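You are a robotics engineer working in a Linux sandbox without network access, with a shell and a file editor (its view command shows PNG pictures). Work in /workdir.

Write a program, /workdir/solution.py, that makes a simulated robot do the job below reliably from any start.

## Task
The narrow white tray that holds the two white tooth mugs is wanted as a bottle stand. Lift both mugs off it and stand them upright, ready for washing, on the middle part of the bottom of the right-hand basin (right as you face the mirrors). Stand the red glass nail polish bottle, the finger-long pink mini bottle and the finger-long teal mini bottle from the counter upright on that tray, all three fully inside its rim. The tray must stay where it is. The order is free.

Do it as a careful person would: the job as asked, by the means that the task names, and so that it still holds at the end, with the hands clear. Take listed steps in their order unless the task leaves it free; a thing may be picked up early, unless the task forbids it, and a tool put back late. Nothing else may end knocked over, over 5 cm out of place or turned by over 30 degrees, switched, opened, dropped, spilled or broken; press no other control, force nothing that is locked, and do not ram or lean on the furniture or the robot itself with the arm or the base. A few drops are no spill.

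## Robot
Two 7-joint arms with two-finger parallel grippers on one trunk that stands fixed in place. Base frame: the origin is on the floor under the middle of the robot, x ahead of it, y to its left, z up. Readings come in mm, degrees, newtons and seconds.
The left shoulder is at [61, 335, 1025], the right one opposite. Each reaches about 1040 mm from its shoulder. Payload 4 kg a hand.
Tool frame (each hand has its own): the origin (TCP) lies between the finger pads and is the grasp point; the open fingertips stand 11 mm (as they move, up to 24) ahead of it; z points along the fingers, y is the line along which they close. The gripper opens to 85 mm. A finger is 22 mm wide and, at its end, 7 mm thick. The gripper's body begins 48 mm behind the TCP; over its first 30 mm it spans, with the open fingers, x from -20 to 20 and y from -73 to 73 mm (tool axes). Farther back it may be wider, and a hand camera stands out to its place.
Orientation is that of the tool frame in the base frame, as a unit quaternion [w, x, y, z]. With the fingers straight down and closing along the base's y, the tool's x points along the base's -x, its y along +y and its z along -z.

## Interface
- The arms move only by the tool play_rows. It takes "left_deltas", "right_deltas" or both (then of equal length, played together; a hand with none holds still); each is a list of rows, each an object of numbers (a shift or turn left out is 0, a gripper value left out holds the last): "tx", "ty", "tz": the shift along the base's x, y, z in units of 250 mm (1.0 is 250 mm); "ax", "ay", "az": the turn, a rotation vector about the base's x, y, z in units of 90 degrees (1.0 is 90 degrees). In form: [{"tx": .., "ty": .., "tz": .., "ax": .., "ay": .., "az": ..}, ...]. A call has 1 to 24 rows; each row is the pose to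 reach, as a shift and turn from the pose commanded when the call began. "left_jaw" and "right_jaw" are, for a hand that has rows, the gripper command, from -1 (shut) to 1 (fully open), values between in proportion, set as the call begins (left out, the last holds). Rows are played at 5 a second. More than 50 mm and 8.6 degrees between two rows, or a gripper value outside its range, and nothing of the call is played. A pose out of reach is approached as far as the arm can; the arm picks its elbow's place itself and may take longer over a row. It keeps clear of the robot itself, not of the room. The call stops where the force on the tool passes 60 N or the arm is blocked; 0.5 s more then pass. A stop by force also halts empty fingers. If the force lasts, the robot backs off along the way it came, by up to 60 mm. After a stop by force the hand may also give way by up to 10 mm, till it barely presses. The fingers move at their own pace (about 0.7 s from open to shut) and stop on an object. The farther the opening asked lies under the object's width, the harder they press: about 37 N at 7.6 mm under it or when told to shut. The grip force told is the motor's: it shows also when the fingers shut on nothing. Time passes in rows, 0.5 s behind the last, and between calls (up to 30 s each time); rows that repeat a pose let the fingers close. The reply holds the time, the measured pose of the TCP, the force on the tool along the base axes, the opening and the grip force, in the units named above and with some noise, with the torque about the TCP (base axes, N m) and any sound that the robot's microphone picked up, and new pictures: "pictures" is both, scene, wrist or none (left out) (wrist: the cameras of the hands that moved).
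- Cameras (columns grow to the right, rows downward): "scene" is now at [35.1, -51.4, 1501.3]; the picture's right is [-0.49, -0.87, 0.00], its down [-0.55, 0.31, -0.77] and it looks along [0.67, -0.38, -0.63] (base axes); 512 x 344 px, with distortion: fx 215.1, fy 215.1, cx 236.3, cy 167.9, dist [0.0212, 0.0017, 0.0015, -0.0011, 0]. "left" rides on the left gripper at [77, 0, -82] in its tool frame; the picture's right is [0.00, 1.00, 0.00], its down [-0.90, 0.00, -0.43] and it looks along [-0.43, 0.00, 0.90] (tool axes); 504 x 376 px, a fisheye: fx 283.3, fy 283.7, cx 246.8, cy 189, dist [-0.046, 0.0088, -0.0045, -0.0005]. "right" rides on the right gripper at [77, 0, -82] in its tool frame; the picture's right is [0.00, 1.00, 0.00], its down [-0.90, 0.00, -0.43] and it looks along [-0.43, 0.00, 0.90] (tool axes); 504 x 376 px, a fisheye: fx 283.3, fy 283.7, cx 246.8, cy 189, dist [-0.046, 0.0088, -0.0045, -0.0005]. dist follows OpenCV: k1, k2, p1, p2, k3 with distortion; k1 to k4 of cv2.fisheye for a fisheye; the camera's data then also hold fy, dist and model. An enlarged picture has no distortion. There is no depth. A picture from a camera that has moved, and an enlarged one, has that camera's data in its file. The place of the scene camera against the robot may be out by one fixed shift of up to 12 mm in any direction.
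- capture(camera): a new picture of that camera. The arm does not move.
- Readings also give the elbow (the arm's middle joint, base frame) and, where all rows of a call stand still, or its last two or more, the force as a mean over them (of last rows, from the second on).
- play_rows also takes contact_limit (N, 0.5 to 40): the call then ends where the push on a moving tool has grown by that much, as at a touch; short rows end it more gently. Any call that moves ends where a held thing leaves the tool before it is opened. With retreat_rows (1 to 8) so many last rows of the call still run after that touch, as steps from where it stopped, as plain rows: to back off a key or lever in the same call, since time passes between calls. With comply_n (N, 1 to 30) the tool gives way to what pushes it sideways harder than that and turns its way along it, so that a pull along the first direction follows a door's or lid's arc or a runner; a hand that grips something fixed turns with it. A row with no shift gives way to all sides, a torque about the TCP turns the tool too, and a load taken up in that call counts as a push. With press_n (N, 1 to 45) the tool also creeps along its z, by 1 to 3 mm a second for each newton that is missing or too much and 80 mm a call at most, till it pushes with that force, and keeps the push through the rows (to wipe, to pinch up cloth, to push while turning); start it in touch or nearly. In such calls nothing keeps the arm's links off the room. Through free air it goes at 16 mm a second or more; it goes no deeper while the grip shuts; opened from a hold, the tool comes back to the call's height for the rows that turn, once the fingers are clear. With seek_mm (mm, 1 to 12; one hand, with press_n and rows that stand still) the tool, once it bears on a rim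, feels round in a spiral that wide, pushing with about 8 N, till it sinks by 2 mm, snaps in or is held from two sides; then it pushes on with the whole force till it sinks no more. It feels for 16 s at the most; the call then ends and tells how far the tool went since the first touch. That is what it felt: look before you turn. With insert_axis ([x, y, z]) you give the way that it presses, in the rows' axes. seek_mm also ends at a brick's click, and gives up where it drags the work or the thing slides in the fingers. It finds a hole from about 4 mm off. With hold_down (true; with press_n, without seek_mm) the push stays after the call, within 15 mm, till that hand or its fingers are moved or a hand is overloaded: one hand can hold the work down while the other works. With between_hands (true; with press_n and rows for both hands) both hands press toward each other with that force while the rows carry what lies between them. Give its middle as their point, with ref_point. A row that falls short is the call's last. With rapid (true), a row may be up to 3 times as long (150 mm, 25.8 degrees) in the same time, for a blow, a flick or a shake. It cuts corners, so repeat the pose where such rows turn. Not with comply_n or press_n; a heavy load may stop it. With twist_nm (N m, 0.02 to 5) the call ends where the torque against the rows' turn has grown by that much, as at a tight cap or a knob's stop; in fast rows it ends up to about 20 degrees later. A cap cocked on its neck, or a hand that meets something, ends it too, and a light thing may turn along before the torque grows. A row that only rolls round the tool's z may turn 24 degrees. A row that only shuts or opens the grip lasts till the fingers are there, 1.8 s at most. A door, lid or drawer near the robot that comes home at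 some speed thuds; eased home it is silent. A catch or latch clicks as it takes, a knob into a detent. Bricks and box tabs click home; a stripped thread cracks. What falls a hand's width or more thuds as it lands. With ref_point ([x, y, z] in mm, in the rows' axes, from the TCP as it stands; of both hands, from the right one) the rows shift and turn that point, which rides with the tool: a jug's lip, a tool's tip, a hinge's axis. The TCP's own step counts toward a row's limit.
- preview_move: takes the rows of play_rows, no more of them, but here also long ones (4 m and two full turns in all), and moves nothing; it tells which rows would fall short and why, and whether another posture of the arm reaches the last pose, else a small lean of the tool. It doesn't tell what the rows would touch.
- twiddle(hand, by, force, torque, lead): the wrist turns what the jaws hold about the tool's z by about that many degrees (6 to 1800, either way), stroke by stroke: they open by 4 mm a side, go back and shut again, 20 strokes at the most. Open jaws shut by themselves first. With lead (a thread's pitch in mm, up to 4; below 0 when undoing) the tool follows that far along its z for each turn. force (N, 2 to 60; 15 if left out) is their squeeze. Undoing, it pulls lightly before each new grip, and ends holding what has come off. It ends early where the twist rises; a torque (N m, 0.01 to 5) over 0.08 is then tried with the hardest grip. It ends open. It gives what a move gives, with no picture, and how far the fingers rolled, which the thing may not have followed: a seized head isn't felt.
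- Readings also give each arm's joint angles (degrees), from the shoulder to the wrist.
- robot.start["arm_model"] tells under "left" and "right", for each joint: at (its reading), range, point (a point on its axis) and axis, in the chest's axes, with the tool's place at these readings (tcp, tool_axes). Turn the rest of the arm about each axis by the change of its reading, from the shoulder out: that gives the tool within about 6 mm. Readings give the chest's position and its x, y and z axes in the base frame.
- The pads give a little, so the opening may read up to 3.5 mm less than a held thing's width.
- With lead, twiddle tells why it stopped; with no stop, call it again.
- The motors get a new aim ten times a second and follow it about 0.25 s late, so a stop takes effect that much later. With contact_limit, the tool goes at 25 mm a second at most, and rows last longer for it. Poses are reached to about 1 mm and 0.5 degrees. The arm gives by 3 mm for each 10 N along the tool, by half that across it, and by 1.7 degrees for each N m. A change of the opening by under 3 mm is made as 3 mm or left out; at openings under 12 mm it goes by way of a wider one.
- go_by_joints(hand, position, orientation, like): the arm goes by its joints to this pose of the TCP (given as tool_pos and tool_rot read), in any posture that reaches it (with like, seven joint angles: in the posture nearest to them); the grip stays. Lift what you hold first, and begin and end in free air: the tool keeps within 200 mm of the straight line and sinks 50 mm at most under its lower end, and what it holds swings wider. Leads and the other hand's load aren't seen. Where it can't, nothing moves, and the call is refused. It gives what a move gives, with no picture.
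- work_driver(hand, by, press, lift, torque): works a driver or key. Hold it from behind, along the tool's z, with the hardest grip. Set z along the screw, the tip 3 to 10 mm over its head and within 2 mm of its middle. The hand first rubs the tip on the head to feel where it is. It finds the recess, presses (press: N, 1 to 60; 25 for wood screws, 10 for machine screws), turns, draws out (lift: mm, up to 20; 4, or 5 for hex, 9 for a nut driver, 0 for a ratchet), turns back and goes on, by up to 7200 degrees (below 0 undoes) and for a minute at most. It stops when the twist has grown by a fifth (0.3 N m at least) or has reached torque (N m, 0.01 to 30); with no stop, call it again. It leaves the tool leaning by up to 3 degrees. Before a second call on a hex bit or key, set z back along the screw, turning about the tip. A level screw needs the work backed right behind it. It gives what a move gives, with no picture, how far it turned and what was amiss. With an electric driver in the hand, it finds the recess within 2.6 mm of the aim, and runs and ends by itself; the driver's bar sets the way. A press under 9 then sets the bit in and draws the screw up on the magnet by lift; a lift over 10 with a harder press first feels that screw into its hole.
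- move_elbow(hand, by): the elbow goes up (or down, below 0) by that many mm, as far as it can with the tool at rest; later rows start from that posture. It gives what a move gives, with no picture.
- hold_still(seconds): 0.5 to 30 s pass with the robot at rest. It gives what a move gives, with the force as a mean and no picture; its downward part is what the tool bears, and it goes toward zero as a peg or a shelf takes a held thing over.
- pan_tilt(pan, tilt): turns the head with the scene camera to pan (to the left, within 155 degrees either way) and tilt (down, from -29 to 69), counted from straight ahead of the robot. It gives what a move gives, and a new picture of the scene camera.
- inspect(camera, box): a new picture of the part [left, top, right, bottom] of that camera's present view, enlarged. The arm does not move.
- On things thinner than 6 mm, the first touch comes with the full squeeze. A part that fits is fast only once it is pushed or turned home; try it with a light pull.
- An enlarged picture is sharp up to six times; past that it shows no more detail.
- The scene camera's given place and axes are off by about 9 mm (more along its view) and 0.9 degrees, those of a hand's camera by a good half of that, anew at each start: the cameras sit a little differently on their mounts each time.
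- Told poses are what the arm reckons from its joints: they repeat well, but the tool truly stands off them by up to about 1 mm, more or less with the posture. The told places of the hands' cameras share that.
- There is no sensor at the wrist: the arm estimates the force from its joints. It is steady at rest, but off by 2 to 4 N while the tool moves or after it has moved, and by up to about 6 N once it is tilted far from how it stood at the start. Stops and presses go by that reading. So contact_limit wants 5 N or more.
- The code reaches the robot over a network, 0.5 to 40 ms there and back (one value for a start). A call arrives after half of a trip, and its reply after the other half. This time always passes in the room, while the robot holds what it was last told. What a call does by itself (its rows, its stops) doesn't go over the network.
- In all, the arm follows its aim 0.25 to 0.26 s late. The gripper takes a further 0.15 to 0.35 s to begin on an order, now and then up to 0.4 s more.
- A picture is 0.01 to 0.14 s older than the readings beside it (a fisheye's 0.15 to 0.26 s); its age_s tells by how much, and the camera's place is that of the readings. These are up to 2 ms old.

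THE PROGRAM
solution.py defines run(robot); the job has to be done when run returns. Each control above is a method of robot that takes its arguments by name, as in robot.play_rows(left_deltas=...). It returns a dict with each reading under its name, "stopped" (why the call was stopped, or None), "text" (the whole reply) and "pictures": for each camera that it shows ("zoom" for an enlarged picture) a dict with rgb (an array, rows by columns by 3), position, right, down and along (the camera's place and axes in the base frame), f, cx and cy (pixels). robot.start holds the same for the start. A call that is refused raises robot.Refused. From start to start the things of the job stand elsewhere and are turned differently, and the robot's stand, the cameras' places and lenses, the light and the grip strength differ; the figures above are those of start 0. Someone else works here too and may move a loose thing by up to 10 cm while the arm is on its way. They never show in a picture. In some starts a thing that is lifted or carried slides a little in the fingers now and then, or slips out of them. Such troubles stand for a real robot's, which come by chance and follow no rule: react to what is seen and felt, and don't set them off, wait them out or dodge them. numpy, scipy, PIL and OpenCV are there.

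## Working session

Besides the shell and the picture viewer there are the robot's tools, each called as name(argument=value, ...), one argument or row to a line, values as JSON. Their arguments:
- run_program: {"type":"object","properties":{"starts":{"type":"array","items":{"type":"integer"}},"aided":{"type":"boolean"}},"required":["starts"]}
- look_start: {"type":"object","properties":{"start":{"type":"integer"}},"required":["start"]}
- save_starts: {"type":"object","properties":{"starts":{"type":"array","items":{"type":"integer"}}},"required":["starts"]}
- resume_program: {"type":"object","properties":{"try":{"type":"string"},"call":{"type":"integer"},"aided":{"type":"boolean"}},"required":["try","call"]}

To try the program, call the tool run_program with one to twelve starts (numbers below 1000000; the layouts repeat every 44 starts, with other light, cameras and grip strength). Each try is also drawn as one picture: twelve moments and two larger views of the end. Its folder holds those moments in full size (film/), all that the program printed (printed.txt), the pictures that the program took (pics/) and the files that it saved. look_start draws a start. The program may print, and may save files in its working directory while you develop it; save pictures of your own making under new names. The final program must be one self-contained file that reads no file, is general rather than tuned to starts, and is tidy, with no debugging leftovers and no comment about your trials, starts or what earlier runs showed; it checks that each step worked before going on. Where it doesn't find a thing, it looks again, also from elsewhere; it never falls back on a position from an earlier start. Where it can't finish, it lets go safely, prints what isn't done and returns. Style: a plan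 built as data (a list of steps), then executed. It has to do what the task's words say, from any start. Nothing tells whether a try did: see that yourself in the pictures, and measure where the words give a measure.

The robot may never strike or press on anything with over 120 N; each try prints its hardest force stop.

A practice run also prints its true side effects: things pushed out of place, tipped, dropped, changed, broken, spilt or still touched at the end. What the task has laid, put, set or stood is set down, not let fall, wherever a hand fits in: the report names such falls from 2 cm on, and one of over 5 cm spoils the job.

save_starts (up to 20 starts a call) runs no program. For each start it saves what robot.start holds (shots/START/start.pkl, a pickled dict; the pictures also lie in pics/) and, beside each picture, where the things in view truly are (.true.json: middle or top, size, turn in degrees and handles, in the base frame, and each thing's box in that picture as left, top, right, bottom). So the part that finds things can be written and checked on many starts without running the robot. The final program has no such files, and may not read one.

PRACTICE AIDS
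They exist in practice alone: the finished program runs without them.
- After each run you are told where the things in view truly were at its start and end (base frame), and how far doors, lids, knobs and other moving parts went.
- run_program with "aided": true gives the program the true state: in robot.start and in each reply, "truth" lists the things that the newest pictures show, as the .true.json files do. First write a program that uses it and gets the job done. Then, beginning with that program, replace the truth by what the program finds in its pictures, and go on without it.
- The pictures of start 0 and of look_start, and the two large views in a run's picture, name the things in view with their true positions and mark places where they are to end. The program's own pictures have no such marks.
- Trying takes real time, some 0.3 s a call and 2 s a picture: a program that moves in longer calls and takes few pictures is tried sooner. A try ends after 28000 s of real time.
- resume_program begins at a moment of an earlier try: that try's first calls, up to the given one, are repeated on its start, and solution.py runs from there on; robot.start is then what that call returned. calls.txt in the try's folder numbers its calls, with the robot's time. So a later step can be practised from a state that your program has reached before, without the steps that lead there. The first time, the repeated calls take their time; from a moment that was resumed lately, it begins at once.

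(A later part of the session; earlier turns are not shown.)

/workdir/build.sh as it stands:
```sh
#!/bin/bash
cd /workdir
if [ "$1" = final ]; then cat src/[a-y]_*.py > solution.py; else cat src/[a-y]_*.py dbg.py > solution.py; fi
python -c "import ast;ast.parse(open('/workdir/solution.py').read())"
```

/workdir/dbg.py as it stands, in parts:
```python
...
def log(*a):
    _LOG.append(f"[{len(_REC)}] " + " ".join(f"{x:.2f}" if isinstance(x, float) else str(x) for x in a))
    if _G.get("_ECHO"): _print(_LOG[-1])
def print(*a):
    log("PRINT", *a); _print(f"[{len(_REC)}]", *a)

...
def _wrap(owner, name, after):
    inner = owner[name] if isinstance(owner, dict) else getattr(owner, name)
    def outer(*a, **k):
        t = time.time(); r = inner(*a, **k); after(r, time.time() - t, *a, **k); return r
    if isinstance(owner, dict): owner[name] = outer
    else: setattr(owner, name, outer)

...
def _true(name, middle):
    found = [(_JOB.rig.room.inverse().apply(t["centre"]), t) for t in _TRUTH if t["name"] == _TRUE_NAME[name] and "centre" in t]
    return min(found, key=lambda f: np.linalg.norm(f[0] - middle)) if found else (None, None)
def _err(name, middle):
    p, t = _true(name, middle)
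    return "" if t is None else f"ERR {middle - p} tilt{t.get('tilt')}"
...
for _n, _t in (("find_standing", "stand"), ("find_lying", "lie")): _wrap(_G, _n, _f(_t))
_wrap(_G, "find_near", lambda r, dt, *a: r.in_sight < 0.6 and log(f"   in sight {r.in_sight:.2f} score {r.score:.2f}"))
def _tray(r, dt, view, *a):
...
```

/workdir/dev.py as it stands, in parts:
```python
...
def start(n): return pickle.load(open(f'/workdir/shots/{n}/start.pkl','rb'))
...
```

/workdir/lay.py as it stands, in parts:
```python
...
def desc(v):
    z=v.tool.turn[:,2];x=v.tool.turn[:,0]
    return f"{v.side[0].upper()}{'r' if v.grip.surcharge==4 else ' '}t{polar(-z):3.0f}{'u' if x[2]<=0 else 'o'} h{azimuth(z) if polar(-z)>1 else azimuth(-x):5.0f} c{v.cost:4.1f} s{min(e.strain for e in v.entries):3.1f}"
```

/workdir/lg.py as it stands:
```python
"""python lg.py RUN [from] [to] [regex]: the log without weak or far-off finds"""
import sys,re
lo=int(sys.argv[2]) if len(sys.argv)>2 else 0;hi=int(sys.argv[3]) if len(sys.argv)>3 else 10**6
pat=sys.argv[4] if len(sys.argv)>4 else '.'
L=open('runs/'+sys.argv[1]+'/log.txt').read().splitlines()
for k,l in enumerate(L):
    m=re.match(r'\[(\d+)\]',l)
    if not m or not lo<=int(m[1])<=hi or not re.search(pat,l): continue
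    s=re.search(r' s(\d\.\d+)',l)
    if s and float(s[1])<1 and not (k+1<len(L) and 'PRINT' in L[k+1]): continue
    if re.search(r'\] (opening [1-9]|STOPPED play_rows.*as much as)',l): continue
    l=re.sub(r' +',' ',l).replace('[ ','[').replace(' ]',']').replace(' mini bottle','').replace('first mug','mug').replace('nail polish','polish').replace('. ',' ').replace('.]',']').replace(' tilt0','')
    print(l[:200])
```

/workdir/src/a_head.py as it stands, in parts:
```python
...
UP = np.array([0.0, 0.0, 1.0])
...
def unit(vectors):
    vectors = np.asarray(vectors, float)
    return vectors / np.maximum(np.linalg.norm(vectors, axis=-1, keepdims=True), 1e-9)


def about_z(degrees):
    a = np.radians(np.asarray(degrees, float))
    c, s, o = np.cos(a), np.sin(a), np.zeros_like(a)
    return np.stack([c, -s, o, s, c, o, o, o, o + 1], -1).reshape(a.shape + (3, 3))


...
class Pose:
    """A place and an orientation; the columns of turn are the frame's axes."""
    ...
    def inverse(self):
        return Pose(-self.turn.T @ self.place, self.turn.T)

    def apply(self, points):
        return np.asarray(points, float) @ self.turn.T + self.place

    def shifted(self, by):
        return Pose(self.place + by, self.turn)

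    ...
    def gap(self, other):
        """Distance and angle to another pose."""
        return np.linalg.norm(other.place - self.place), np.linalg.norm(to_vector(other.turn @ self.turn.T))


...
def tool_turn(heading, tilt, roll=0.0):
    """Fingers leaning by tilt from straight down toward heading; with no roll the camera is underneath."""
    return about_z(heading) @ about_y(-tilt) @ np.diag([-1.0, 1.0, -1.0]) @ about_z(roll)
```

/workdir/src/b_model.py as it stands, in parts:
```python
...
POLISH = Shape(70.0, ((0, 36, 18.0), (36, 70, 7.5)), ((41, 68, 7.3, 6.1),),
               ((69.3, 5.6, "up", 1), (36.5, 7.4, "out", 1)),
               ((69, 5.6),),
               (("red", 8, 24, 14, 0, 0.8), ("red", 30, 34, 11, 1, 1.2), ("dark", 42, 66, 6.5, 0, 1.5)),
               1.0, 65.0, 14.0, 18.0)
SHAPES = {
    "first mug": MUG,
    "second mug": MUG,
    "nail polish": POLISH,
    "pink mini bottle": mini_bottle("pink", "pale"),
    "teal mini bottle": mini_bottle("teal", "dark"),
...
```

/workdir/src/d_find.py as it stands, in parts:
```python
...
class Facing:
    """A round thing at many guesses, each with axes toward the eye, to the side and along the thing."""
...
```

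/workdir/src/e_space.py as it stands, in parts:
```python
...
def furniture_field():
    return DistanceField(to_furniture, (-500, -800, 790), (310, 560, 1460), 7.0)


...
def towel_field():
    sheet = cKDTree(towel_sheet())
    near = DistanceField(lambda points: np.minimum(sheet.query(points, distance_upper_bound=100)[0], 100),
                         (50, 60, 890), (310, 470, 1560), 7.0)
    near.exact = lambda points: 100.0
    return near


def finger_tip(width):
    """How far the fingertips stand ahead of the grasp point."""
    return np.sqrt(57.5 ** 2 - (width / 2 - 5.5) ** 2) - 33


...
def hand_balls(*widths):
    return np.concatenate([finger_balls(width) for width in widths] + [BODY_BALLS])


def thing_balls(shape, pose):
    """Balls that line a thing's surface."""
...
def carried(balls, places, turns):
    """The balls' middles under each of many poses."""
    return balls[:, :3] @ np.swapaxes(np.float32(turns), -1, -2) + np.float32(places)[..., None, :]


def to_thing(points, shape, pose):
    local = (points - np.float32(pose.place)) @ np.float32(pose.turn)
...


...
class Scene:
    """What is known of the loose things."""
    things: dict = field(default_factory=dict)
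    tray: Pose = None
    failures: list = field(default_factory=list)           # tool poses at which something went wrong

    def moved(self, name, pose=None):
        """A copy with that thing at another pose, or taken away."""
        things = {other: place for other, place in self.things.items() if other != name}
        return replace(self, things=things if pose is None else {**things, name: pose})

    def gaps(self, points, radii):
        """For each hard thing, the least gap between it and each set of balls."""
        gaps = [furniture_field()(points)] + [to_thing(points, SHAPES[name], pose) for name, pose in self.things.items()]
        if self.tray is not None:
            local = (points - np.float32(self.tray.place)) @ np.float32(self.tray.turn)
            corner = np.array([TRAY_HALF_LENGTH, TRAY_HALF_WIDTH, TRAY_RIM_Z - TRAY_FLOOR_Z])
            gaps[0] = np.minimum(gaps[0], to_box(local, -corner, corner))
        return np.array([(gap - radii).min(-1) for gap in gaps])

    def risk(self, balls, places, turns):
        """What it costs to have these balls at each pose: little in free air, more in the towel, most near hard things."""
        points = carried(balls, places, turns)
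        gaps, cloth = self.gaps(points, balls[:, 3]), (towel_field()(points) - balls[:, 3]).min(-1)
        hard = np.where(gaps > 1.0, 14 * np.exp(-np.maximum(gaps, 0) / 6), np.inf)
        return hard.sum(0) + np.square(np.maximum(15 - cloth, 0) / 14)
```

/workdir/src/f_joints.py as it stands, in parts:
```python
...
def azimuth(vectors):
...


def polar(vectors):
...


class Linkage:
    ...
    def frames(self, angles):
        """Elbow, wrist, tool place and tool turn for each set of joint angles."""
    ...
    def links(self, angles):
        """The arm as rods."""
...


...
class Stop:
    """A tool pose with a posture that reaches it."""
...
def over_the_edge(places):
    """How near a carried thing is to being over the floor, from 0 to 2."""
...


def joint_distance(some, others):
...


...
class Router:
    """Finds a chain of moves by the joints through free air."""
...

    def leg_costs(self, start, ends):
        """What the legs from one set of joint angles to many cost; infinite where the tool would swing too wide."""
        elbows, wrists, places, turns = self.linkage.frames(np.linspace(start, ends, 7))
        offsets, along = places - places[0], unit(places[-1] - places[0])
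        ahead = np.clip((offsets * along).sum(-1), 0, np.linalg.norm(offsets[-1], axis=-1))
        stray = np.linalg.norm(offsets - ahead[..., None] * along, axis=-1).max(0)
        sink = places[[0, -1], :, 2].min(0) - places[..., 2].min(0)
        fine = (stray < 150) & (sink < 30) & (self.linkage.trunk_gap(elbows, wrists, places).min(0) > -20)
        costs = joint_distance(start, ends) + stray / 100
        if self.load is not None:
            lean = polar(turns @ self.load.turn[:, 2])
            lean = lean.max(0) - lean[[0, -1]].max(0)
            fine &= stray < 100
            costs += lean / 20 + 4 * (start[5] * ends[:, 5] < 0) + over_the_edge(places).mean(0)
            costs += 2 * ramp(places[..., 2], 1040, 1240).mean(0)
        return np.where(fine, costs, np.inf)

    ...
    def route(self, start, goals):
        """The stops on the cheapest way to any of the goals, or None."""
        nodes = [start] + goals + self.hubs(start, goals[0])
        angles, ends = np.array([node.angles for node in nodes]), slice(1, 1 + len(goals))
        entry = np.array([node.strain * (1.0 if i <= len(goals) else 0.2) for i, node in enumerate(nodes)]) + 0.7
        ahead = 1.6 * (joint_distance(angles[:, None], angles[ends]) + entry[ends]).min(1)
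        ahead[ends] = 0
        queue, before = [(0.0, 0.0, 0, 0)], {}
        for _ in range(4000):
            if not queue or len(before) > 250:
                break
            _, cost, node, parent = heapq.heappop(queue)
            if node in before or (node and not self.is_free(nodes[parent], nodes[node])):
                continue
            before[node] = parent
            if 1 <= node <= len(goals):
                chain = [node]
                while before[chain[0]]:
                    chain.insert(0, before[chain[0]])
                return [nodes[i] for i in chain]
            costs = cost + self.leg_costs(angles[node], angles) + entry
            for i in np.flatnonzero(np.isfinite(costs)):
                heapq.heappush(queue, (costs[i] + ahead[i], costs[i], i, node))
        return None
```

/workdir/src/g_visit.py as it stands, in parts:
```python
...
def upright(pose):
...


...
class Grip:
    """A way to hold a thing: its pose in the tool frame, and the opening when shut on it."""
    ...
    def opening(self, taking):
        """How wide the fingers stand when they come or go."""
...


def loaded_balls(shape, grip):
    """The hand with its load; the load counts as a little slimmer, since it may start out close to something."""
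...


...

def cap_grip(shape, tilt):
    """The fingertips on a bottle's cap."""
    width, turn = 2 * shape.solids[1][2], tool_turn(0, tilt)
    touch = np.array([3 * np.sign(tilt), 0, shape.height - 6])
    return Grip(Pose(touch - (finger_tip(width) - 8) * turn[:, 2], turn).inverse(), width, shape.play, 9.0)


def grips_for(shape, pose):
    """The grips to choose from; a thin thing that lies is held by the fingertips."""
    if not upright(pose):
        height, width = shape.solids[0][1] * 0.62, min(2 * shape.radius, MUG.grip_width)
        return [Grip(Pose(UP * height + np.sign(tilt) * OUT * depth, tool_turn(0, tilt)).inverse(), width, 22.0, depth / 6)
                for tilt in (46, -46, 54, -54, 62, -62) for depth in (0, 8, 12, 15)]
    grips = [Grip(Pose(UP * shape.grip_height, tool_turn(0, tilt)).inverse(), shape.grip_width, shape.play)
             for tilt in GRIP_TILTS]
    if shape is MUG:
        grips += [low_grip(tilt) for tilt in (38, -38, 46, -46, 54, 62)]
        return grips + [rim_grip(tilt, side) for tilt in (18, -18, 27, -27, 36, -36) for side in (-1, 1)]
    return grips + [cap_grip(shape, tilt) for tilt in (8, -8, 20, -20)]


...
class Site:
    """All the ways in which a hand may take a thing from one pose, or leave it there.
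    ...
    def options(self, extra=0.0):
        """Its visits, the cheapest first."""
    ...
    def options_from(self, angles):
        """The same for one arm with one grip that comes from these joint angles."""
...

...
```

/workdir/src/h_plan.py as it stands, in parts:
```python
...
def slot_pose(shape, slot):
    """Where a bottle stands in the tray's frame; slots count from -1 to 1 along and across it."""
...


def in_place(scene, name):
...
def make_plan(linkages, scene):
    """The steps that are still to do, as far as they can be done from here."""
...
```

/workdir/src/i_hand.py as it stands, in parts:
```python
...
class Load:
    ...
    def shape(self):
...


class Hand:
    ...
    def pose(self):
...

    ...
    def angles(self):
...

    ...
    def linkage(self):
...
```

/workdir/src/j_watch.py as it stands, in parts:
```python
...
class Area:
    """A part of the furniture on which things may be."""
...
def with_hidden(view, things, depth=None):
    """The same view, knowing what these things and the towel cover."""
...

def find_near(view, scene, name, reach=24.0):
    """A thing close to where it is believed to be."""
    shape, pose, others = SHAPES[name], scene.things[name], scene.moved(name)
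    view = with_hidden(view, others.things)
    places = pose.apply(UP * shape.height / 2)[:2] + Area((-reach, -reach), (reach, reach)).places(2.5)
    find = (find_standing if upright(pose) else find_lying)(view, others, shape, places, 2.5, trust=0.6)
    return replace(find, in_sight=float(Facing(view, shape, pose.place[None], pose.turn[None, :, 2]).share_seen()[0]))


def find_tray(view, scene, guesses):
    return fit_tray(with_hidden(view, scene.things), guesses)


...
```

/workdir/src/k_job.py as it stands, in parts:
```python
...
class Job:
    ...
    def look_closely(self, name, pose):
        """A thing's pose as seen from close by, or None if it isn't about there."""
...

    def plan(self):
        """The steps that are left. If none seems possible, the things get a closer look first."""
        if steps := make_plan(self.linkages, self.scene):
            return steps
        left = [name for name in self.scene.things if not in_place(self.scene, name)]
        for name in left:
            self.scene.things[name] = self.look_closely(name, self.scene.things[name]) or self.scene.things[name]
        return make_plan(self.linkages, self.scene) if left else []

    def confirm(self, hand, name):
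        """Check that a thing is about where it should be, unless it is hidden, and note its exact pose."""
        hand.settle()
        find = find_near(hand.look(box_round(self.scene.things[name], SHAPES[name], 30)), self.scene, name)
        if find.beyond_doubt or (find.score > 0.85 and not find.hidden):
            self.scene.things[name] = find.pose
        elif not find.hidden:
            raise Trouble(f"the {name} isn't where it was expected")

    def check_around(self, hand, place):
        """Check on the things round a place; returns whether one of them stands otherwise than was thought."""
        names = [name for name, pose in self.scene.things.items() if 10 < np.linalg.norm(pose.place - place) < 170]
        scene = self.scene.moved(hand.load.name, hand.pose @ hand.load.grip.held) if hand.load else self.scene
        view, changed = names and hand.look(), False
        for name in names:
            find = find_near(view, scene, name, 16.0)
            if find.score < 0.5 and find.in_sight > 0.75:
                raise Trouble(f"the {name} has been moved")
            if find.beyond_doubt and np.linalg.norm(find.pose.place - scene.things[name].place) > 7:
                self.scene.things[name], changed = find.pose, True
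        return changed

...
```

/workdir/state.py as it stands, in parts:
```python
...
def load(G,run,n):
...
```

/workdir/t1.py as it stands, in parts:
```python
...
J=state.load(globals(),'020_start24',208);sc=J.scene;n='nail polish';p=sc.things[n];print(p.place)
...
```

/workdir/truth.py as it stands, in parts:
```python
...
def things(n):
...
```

```bash
cd /workdir && export OMP_NUM_THREADS=1 OPENBLAS_NUM_THREADS=1; cat src/a_head.py; cat lay.py; python - <<'E'
s=open('src/g_visit.py').read()
old=s[s.index('def cap_grip'):s.index('def grips_for')]
s=s.replace(old,'''def cap_grip(shape, tilt):
    """The fingertips on a bottle's cap, reaching only a little past its axis."""
    width, turn, lean, past = 2 * shape.solids[1][2], tool_turn(0, tilt), np.radians(abs(tilt)), 8.0
    tip = np.array([np.sign(tilt) * (past - 11 * np.cos(lean)), 0,
                    shape.height - 14 + past * np.tan(lean) - 11 * np.sin(lean)])
    return Grip(Pose(tip - finger_tip(width) * turn[:, 2], turn).inverse(), width, 11.0, 9.0)


''')
s=s.replace("[cap_grip(shape, tilt) for tilt in (8, -8, 20, -20)]","[cap_grip(shape, tilt) for tilt in (8, -8, 20, -20, 32, -32, 44, -44)]")
open('src/g_visit.py','w').write(s)
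E
cat >> t1.py <<'E'
for v in itertools.islice(Site(J.linkages,sc,n,p,g,True).options(),5):
    z,x=v.tool.turn[:,2],v.tool.turn[:,0];print(v.side,v.grip.surcharge,round(polar(-z)),round(azimuth(z)),x[2]>0,round(v.cost,1),sc.moved(n).gaps(carried(hand_balls(v.grip.width,v.grip.opening(True)),v.tool.place[None],v.tool.turn),hand_balls(1,1)[:,3]).min())
E
python t1.py
```

```text
"""Move two tooth mugs from their tray into the basin and stand three small bottles on the tray.

Lengths are in mm and angles in degrees. Once the right-hand basin has been found, all work is done
in its frame: the origin lies on the floor under the middle of its bottom, u points to the wall,
v to the left and z up.
"""
import copy
import functools
import heapq
import itertools
from dataclasses import dataclass, field, replace

import cv2
import numpy as np
from scipy.ndimage import map_coordinates
from scipy.spatial import cKDTree
from scipy.spatial.transform import Rotation

UP = np.array([0.0, 0.0, 1.0])


# ---------------------------------------------------------------- geometry

def unit(vectors):
    vectors = np.asarray(vectors, float)
    return vectors / np.maximum(np.linalg.norm(vectors, axis=-1, keepdims=True), 1e-9)


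def about_z(degrees):
    a = np.radians(np.asarray(degrees, float))
    c, s, o = np.cos(a), np.sin(a), np.zeros_like(a)
    return np.stack([c, -s, o, s, c, o, o, o, o + 1], -1).reshape(a.shape + (3, 3))


def about_y(degrees):
    a = np.radians(np.asarray(degrees, float))
    c, s, o = np.cos(a), np.sin(a), np.zeros_like(a)
    return np.stack([c, o, s, o, o + 1, o, -s, o, c], -1).reshape(a.shape + (3, 3))


def from_vector(degrees):
    return Rotation.from_rotvec(degrees, degrees=True).as_matrix()


def to_vector(matrix):
    return Rotation.from_matrix(matrix).as_rotvec(degrees=True)


def wrap(degrees, period=360.0):
    return (degrees + period / 2) % period - period / 2


def ramp(values, zero, one):
    return np.clip((values - zero) / (one - zero), 0, 1).astype(np.float32)


def grid(*axes):
    return np.stack(np.meshgrid(*axes, indexing="ij"), -1).reshape(-1, len(axes)).astype(float)


@dataclass
class Pose:
    """A place and an orientation; the columns of turn are the frame's axes."""
    place: np.ndarray
    turn: np.ndarray

    def __matmul__(self, other):
        return Pose(self.place + self.turn @ other.place, self.turn @ other.turn)

    def inverse(self):
        return Pose(-self.turn.T @ self.place, self.turn.T)

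    def apply(self, points):
        return np.asarray(points, float) @ self.turn.T + self.place

    def shifted(self, by):
        return Pose(self.place + by, self.turn)

    def toward(self, other, part):
        swing = to_vector(other.turn @ self.turn.T)
        return Pose(self.place + (other.place - self.place) * part, from_vector(swing * part) @ self.turn)

    def gap(self, other):
        """Distance and angle to another pose."""
        return np.linalg.norm(other.place - self.place), np.linalg.norm(to_vector(other.turn @ self.turn.T))


def flat_pose(u, v, yaw=0.0, z=0.0):
    return Pose(np.array([u, v, z], float), about_z(yaw))


def tool_turn(heading, tilt, roll=0.0):
    """Fingers leaning by tilt from straight down toward heading; with no roll the camera is underneath."""
    return about_z(heading) @ about_y(-tilt) @ np.diag([-1.0, 1.0, -1.0]) @ about_z(roll)


from dev import *
NAME={'nail polish':'nail polish','mini body lotion bottle':'pink mini bottle','mini shampoo bottle':'teal mini bottle'}
def layout(n):
    room=true_room(n);inv=room.inverse();sc=Scene();mugs=[]
    for t in truth.things(n):
        if 'centre' not in t: continue
        p=inv.apply(t['centre'])
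        if t['name'] in NAME: sc.things[NAME[t['name']]]=flat_pose(p[0],p[1],0,COUNTER_Z)
        if t['name']=='tooth mug': mugs.append(flat_pose(p[0],p[1],0,TRAY_FLOOR_Z))
        if t['name']=='mug tray': sc.tray=flat_pose(p[0],p[1],t['yaw']+90-azimuth(room.turn[:,0]),TRAY_FLOOR_Z)
    for k,m in zip(MUGS,mugs): sc.things[k]=m
    for k,p in zip(BOTTLES,[(100,-480),(0,-420),(120,-380)]): sc.things.setdefault(k,flat_pose(*p,0,COUNTER_Z))
    chest=inv@flat_pose(0,0,0,1025)
    return sc,[Linkage(s,chest) for s in('left','right')]
def desc(v):
    z=v.tool.turn[:,2];x=v.tool.turn[:,0]
    return f"{v.side[0].upper()}{'r' if v.grip.surcharge==4 else ' '}t{polar(-z):3.0f}{'u' if x[2]<=0 else 'o'} h{azimuth(z) if polar(-z)>1 else azimuth(-x):5.0f} c{v.cost:4.1f} s{min(e.strain for e in v.entries):3.1f}"
[ 101.51 -307.52  813.  ]
0 finite [ 0 16] least 10.196207985391423 cost 17.057590712982094 20
[('relay', [23.7]), ('relay', [28.7]), ('tray', [45.6]), ('tray', [])]
-1 finite [ 0 18] least 9.35384128998737 cost 15.211475588118114 20
[('relay', [21.7]), ('relay', [26.5]), ('tray', [43.8]), ('tray', [])]
-2 finite [ 0 18] least 8.640755638589665 cost 13.651498867144761 18
[('relay', [20.1]), ('relay', [24.6]), ('tray', [42.2]), ('tray', [])]
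-4 finite [ 0 18] least 7.526223644723697 cost 11.221716043823562 12
[('relay', [17.6]), ('relay', [21.7]), ('tray', [39.8]), ('tray', [])]
[Step(action='leave', name='nail polish', spot=Pose(place=array([ 0., -7.,  0.]), turn=array([[ 1., -0.,  0.],
       [ 0.,  1.,  0.],
       [ 0.,  0.,  1.]])), on_tray=True)]
right 9.0 44 60 True 17.1 3.403679
right 9.0 44 60 True 17.1 3.403679
right 9.0 32 60 True 17.5 3.2293625
right 9.0 32 60 True 17.7 3.2293625
right 9.0 44 60 False 17.9 3.403679
```

```bash
cd /workdir && export OMP_NUM_THREADS=1 OPENBLAS_NUM_THREADS=1; python lg.py 020_start22 0 20 PLAN; cat > t2.py <<'E'
from dev import *
import state
from lay import desc
J=state.load(globals(),'020_start22',151);sc=J.scene;h=J.hands['right'];o=J.hands['left'];print(h.pose.place,h.angles,{k:p.place.round() for k,p in sc.things.items()},sc.tray.place)
for slot in ((0,0),(0,1),(0,-1)):
  spot=sc.tray@slot_pose(POLISH,slot)
  site=Site([h.linkage],sc,h.load.name,spot,[h.load.grip],False)
  for v in itertools.islice(site.options_from(h.angles),8):
    R=Router(h.linkage,sc,loaded_balls(POLISH,h.load.grip),o.linkage.links(o.angles),h.load.grip.held)
    r=R.route(Stop(h.pose,h.angles),v.entries)
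    R2=Router(h.linkage,sc,loaded_balls(POLISH,h.load.grip),[],h.load.grip.held);r2=R2.route(Stop(h.pose,h.angles),v.entries)
    print(slot,desc(v),v.entries[0].pose.place,v.entries[0].angles.round(),r and len(r),r2 and len(r2),R.gaps(*h.linkage.frames(np.array([e.angles for e in v.entries]))).round())
print(o.pose.place,o.angles)
E
python t2.py
```

```text
[15] PLAN 32s [('first ', 30.0, -108.0), ('second', -26.0, -45.0), ('pink m', 46.0, -10.0), ('nail p', 0.0, 7.0), ('teal m', -46.0, -10.0)]
[ -31.12 -384.03  973.  ] [-24.7  23.9  19.5 121.7  73.4 -40.8 132.7] {'teal mini bottle': array([  40., -512.,  813.]), 'first mug': array([  30., -109.,  827.]), 'second mug': array([-26., -44., 827.]), 'pink mini bottle': array([210., 173., 929.])} [197.17 217.81 929.  ]
(0, 0) R t 54u h   -0 c11.4 s0.2 [ 107.44  217.81 1098.29] [ 58.  40.  29.  67.  25.  36. 123.] None None [37. 37. 37. 37. 37. 37. 37. 37. 37. 37. 37.]
(0, 0) R t 54u h  -10 c12.2 s0.2 [ 107.43  217.76 1098.29] [ 57.  44.  27.  58.  30.  49. 113.] None None [37. 37. 37. 37. 37. 37. 37. 37. 37. 37. 37.]
(0, 0) R t 54u h   10 c13.5 s0.2 [ 107.43  217.86 1098.29] [ 56.  37.  31.  74.  12.  25. 142.] None None [38. 38. 38. 38. 38. 38. 38. 38. 38. 38. 38.]
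(0, 0) R t 54u h   -0 c11.4 s0.2 [ 107.44  217.81 1098.29] [  58.   40.   29.   67. -155.  -36.  -57.] None None [37. 37. 37. 37. 37. 37. 37. 37. 37. 37. 37.]
(0, 0) R t 54u h  -20 c17.0 s0.5 [  83.29  259.37 1044.72] [ 60.  55.  24.  46.  34.  64. 100.] None None [45. 45. 45. 45. 45. 45. 45. 45. 45. 45. 45.]
(0, 0) R t 54u h   10 c13.5 s0.2 [ 107.43  217.86 1098.29] [  48.   34.   16.   74. -148.  -28.  -52.] None None [38. 38. 38. 38. 38. 38. 38. 38. 38. 38.]
(0, 0) R t 54u h  -10 c12.2 s0.2 [ 107.43  217.76 1098.29] [  57.   44.   27.   58. -150.  -49.  -67.] None None [37. 37. 37. 37. 37. 37. 37. 37. 37. 37. 37.]
(0, 0) R t 54u h  -20 c17.0 s0.5 [  83.29  259.37 1044.72] [  60.   55.   24.   46. -146.  -64.  -80.] None None [45. 45. 45. 45. 45. 45. 45. 45. 45. 45. 45.]
(0, 1) R t 54u h  -10 c12.2 s0.1 [  81.23  247.25 1065.29] [ 61.  46.  26.  61.  34.  49. 106.] None None [45. 45. 45. 45. 45. 45. 45. 45. 45. 45. 45.]
(0, 1) R t 54u h   -0 c12.4 s0.2 [ 113.5   221.3  1098.29] [ 57.  41.  29.  65.  25.  37. 124.] None None [30. 30. 30. 30. 30. 30. 30. 30. 30. 30. 30.]
(0, 1) R t 54u h  -20 c11.9 s1.1 [  89.36  262.86 1044.72] [ 59.  56.  23.  43.  34.  65. 101.] None None [45. 45. 45. 45. 45. 45. 45. 45. 45. 45. 45.]
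(0, 1) R t 54u h   -0 c12.4 s0.2 [ 113.5   221.3  1098.29] [  57.   41.   29.   65. -155.  -37.  -56.] None None [30. 30. 30. 30. 30. 30. 30. 30. 30. 30. 30.]
(0, 1) R t 54u h  -10 c12.2 s0.1 [  81.23  247.25 1065.29] [  61.   46.   26.   61. -146.  -49.  -74.] None None [45. 45. 45. 45. 45. 45. 45. 45. 45. 45. 45.]
(0, 1) R t 54u h  -20 c11.9 s1.1 [  89.36  262.86 1044.72] [  59.   56.   23.   43. -146.  -65.  -79.] None None [45. 45. 45. 45. 45. 45. 45. 45. 45. 45. 45.]
(0, -1) R t 54u h   -0 c11.3 s0.2 [ 101.37  214.32 1098.29] [ 58.  39.  30.  69.  26.  35. 122.] None None [44. 44. 44. 44. 44. 44. 44. 44. 44. 44. 44.]
(0, -1) R t 54u h   10 c12.4 s0.1 [ 119.65  201.78 1106.19] [ 54.  36.  31.  73.   8.  25. 148.] None None [34. 34. 34. 34. 34. 34. 34. 34. 34. 34. 34.]
(0, -1) R t 54u h  -10 c14.3 s0.2 [ 101.37  214.27 1098.29] [ 58.  43.  27.  60.  31.  49. 112.] None None [44. 44. 44. 44. 44. 44. 44. 44. 44. 44. 44.]
(0, -1) R t 54u h   20 c15.8 s0.3 [ 101.35  214.41 1098.29] [ 35.  31.   0.  79.  36.  21. 137.] None None [45. 45. 45. 45. 45. 45. 45. 45. 45.]
(0, -1) R t 54u h   -0 c11.3 s0.2 [ 101.37  214.32 1098.29] [  58.   39.   30.   69. -154.  -35.  -58.] None None [44. 44. 44. 44. 44. 44. 44. 44. 44. 44. 44.]
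(0, -1) R t 54u h   10 c12.4 s0.1 [ 119.65  201.78 1106.19] [  46.   34.   16.   73. -151.  -27.  -47.] None None [34. 34. 34. 34. 34. 34. 34. 34. 34. 34.]
(0, -1) R t 54u h   20 c15.8 s0.3 [ 101.35  214.41 1098.29] [ 54.  34.  33.  79. 161. -19.  -0.] 2 2 [45. 45. 45. 45. 45. 45. 45. 45. 45. 45.]
(0, -1) R t 54u h  -10 c14.3 s0.2 [ 101.37  214.27 1098.29] [  58.   43.   27.   60. -149.  -49.  -68.] None None [44. 44. 44. 44. 44. 44. 44. 44. 44. 44. 44.]
[-308.41  786.97 1149.4 ] [-90.2  15.3 -54.9  76.2  12.5  94.7 -12.6]
```

```bash
cd /workdir && export OMP_NUM_THREADS=1 OPENBLAS_NUM_THREADS=1; python - <<'E'
s=open('src/f_joints.py').read()
s=s.replace('''            costs += lean / 20 + 4 * (start[5] * ends[:, 5] < 0) + over_the_edge(places).mean(0)
''','''            costs += lean / 20 + over_the_edge(places).mean(0)
''')
s=s.replace('''        costs = joint_distance(start, ends) + stray / 100
''','''        costs = self.efforts(start, ends) + stray / 100
''')
s=s.replace('''    def leg_costs(self, start, ends):''','''    def efforts(self, starts, ends):
        """The joints' way, and a surcharge for straightening a loaded wrist and bending it the other way."""
        return joint_distance(starts, ends) + 4 * (self.load is not None) * (starts[..., 5] * ends[..., 5] < 0)

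    def leg_costs(self, start, ends):''')
s=s.replace("ahead = 1.6 * (joint_distance(angles[:, None], angles[ends]) + entry[ends]).min(1)","ahead = 1.6 * (self.efforts(angles[:, None], angles[ends]) + entry[ends]).min(1)")
open('src/f_joints.py','w').write(s)
E
sed -i 's/for slot in ((0,0),(0,1),(0,-1)):/for slot in ((0,1),):/; s/r and len(r),r2 and len(r2),.*$/r and [(x.pose.place.round().tolist(),x.angles.round().tolist()) for x in r])/' t2.py; time python t2.py
```

```text
[ -31.12 -384.03  973.  ] [-24.7  23.9  19.5 121.7  73.4 -40.8 132.7] {'teal mini bottle': array([  40., -512.,  813.]), 'first mug': array([  30., -109.,  827.]), 'second mug': array([-26., -44., 827.]), 'pink mini bottle': array([210., 173., 929.])} [197.17 217.81 929.  ]
(0, 1) R t 54u h  -10 c12.2 s0.1 [  81.23  247.25 1065.29] [ 61.  46.  26.  61.  34.  49. 106.] [([-20.0, -150.0, 1150.0], [28.0, 14.0, 0.0, 95.0, 58.0, 66.0, 83.0]), ([81.0, 247.0, 1065.0], [43.0, 45.0, -13.0, 61.0, 66.0, 62.0, 92.0])]
(0, 1) R t 54u h   -0 c12.4 s0.2 [ 113.5   221.3  1098.29] [ 57.  41.  29.  65.  25.  37. 124.] [([-20.0, -150.0, 1150.0], [28.0, 14.0, 0.0, 95.0, 58.0, 66.0, 83.0]), ([114.0, 221.0, 1098.0], [36.0, 39.0, -15.0, 65.0, 63.0, 50.0, 104.0])]
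(0, 1) R t 54u h  -20 c11.9 s1.1 [  89.36  262.86 1044.72] [ 59.  56.  23.  43.  34.  65. 101.] [([-20.0, -150.0, 1150.0], [28.0, 14.0, 0.0, 95.0, 58.0, 66.0, 83.0]), ([89.0, 263.0, 1045.0], [52.0, 54.0, 0.0, 43.0, 54.0, 71.0, 94.0])]
(0, 1) R t 54u h   -0 c12.4 s0.2 [ 113.5   221.3  1098.29] [  57.   41.   29.   65. -155.  -37.  -56.] None
(0, 1) R t 54u h  -10 c12.2 s0.1 [  81.23  247.25 1065.29] [  61.   46.   26.   61. -146.  -49.  -74.] None
(0, 1) R t 54u h  -20 c11.9 s1.1 [  89.36  262.86 1044.72] [  59.   56.   23.   43. -146.  -65.  -79.] None
[-308.41  786.97 1149.4 ] [-90.2  15.3 -54.9  76.2  12.5  94.7 -12.6]
real	0m14.186s
user	0m13.964s
sys	0m0.099s
```

```bash
cd /workdir && export OMP_NUM_THREADS=1 OPENBLAS_NUM_THREADS=1; python - <<'E'
s=open('src/j_watch.py').read()
old=s[s.index('def find_near'):s.index('def find_tray')]
s=s.replace(old,'''def share_past_towel(eye, shape, pose):
    """How much of a thing can be seen past where the towel usually hangs."""
    rays = np.float32(np.linspace(eye, thing_balls(shape, pose)[:, :3], 40))
    return float((towel_field()(rays).min(0) > 8).mean())


def blended(known, found, ray):
    """A newly found pose weighed against a known one; along a level line of sight a picture tells little."""
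    axes = about_z(azimuth(ray))[:, :2]
    errors = (0.5 + 0.003 * np.linalg.norm(ray)) / np.array([max(-unit(ray)[2], 0.15), 1])
    off, spread = (found.place - known.place) @ axes, np.hypot(errors, 2.7)
    if not upright(known) or np.linalg.norm(off / spread) > 3.5:
        return found
    return found.shifted(-axes @ (off * np.square(errors / spread)))


def find_near(view, scene, name, reach=24.0):
    """A thing close to where it is believed to be."""
    shape, pose, others, eye = SHAPES[name], scene.things[name], scene.moved(name), view.pose.place
    view = with_hidden(view, others.things)
    places = pose.apply(UP * shape.height / 2)[:2] + Area((-reach, -reach), (reach, reach)).places(2.5)
    find = (find_standing if upright(pose) else find_lying)(view, others, shape, places, 2.5, trust=0.6)
    share_seen = float(Facing(view, shape, pose.place[None], pose.turn[None, :, 2]).share_seen()[0])
    return replace(find, pose=blended(pose, find.pose, pose.apply(UP * shape.grip_height) - eye),
                   in_sight=min(share_seen, share_past_towel(eye, shape, pose)))


''')
open('src/j_watch.py','w').write(s)
s=open('src/k_job.py').read()
s=s.replace('''            if find.beyond_doubt and np.linalg.norm(find.pose.place - scene.things[name].place) > 7:''','''            if find.beyond_doubt and not find.hidden and find.pose.gap(scene.things[name])[0] > 7:''')
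old=s[s.index('    def plan(self):'):s.index('    def confirm(')]
s=s.replace(old,'''    def plan(self):
        """The steps that are left. If none seems possible, look from close by, and at last pass the furniture closer."""
        steps = make_plan(self.linkages, self.scene)
        left = [name for name in self.scene.things if not in_place(self.scene, name)]
        for slack in (0.0, 2.5, 5.0):
            if left and not steps:
                for name in left:
                    self.scene.things[name] = self.look_closely(name, self.scene.things[name]) or self.scene.things[name]
                self.scene.slack = slack
                steps = make_plan(self.linkages, self.scene)
        return steps

''')
s=s.replace('''        steps = make_plan(self.linkages, self.scene)
        left =''','''        self.scene.slack = 0.0
        steps = make_plan(self.linkages, self.scene)
        left =''')
open('src/k_job.py','w').write(s)
s=open('src/e_space.py').read()
s=s.replace('''# tool poses at which something went wrong
''','''# tool poses at which something went wrong
    slack: float = 0.0                                     # how much farther off the furniture is taken to be
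''')
s=s.replace('''        gaps = [furniture_field()(points)] + [to_thing(points, SHAPES[name], pose) for name, pose in self.things.items()]
''','''        gaps = [furniture_field()(points) + self.slack]
        gaps += [to_thing(points, SHAPES[name], pose) for name, pose in self.things.items()]
''')
open('src/e_space.py','w').write(s)
s=open('dbg.py').read()
s=s.replace('''_wrap(_G, "find_near", lambda r, dt, *a: r.in_sight < 0.6 and log(f"   in sight {r.in_sight:.2f} score {r.score:.2f}"))''','''def _near(r, dt, view, scene, name, *a):
    k = _true(name, r.middle)[0]; far = k is not None and np.linalg.norm((k - r.middle)[:2]) > 3.5
    if r.in_sight < 0.6 or far: log(f"   in sight {r.in_sight:.2f} score {r.score:.2f} blended", _err(name, r.middle))
_wrap(_G, "find_near", _near)''')
open('dbg.py','w').write(s)
E
./build.sh; python -c "import solution"; cat > t3.py <<'E'
from dev import *
for run,ii in (('020_start13',(55,58,70,98,101,122,125,254)),('020_start26',(57,60)),('018_start13',(22,25,31)),('018_start10',(73,77,80)),('020_start22',(136,144))):
    for d in pickle.load(open('runs/'+run+'/finds.pkl','rb')):
        if d['i'] in ii and d['tag']=='stand': print(run,d['i'],d['name'][:5],round(share_past_towel(d['pose'][0],SHAPES[d['name']],Pose(*d['fit'])),2),round(d['e'],2))
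E
python t3.py
```

```text
020_start13 55 first 1.0 0.39
020_start13 58 first 1.0 0.5
020_start13 70 first 1.0 0.53
020_start13 98 first 1.0 0.6
020_start13 101 first 0.89 0.26
020_start13 122 first 1.0 0.54
020_start13 125 first 0.05 0.16
020_start13 254 nail  1.0 0.54
020_start26 57 first 0.61 0.25
020_start26 60 first 1.0 0.12
018_start13 22 first 0.57 0.55
018_start13 25 first 0.41 0.33
018_start13 31 first 0.55 0.51
018_start10 73 first 1.0 0.68
018_start10 77 first 0.34 0.6
018_start10 80 first 0.0 0.28
020_start22 136 nail  1.0 0.7
020_start22 144 nail  1.0 0.45
```

```bash
cd /workdir && ls && wc -l src/*.py && ls runs | tail -20
```

```text
ba.py
basins.py
bf.py
bt.py
build.sh
bv.py
bz.py
c14.npy
c2.npy
cam.py
dbg.py
dev.py
e1.py
e2.py
e3.py
e4.py
far.py
far2.py
fing.py
he.py
heldtest.py
hl.py
holds.py
ht.py
hv.py
kin0.py
kin_check.py
lay.py
lay2.py
lay3.py
lay_a.txt
lay_b.txt
lg.py
lib0.py
meas.py
mont.py
pics
raw.py
regress.py
regress2.py
replay.py
rn2.py
rnone.py
runs
sf.py
shots
showf.py
solution.py
src
src_old1
src_old2
src_old3
src_old4
st.py
start0
state.py
summ.py
swings.py
t.txt
t1.py
t2.py
t3.py
t4.py
t5.py
t6.py
t7.py
t8.py
t9.py
tab.py
tb.py
truth.py
tw.py
v
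    96 src/a_head.py
    68 src/b_model.py
   201 src/c_view.py
   235 src/d_find.py
   205 src/e_space.py
   191 src/f_joints.py
   245 src/g_visit.py
   135 src/h_plan.py
   242 src/i_hand.py
   180 src/j_watch.py
   367 src/k_job.py
  2165 total
018_start10
018_start13
018_start14
018_start9
019_start13
019_start15
019_start16
019_start17
019_start18
019_start19
019_start20
019_start21
020_start13
020_start22
020_start23
020_start24
020_start25
020_start26
020_start27
020_start28
```

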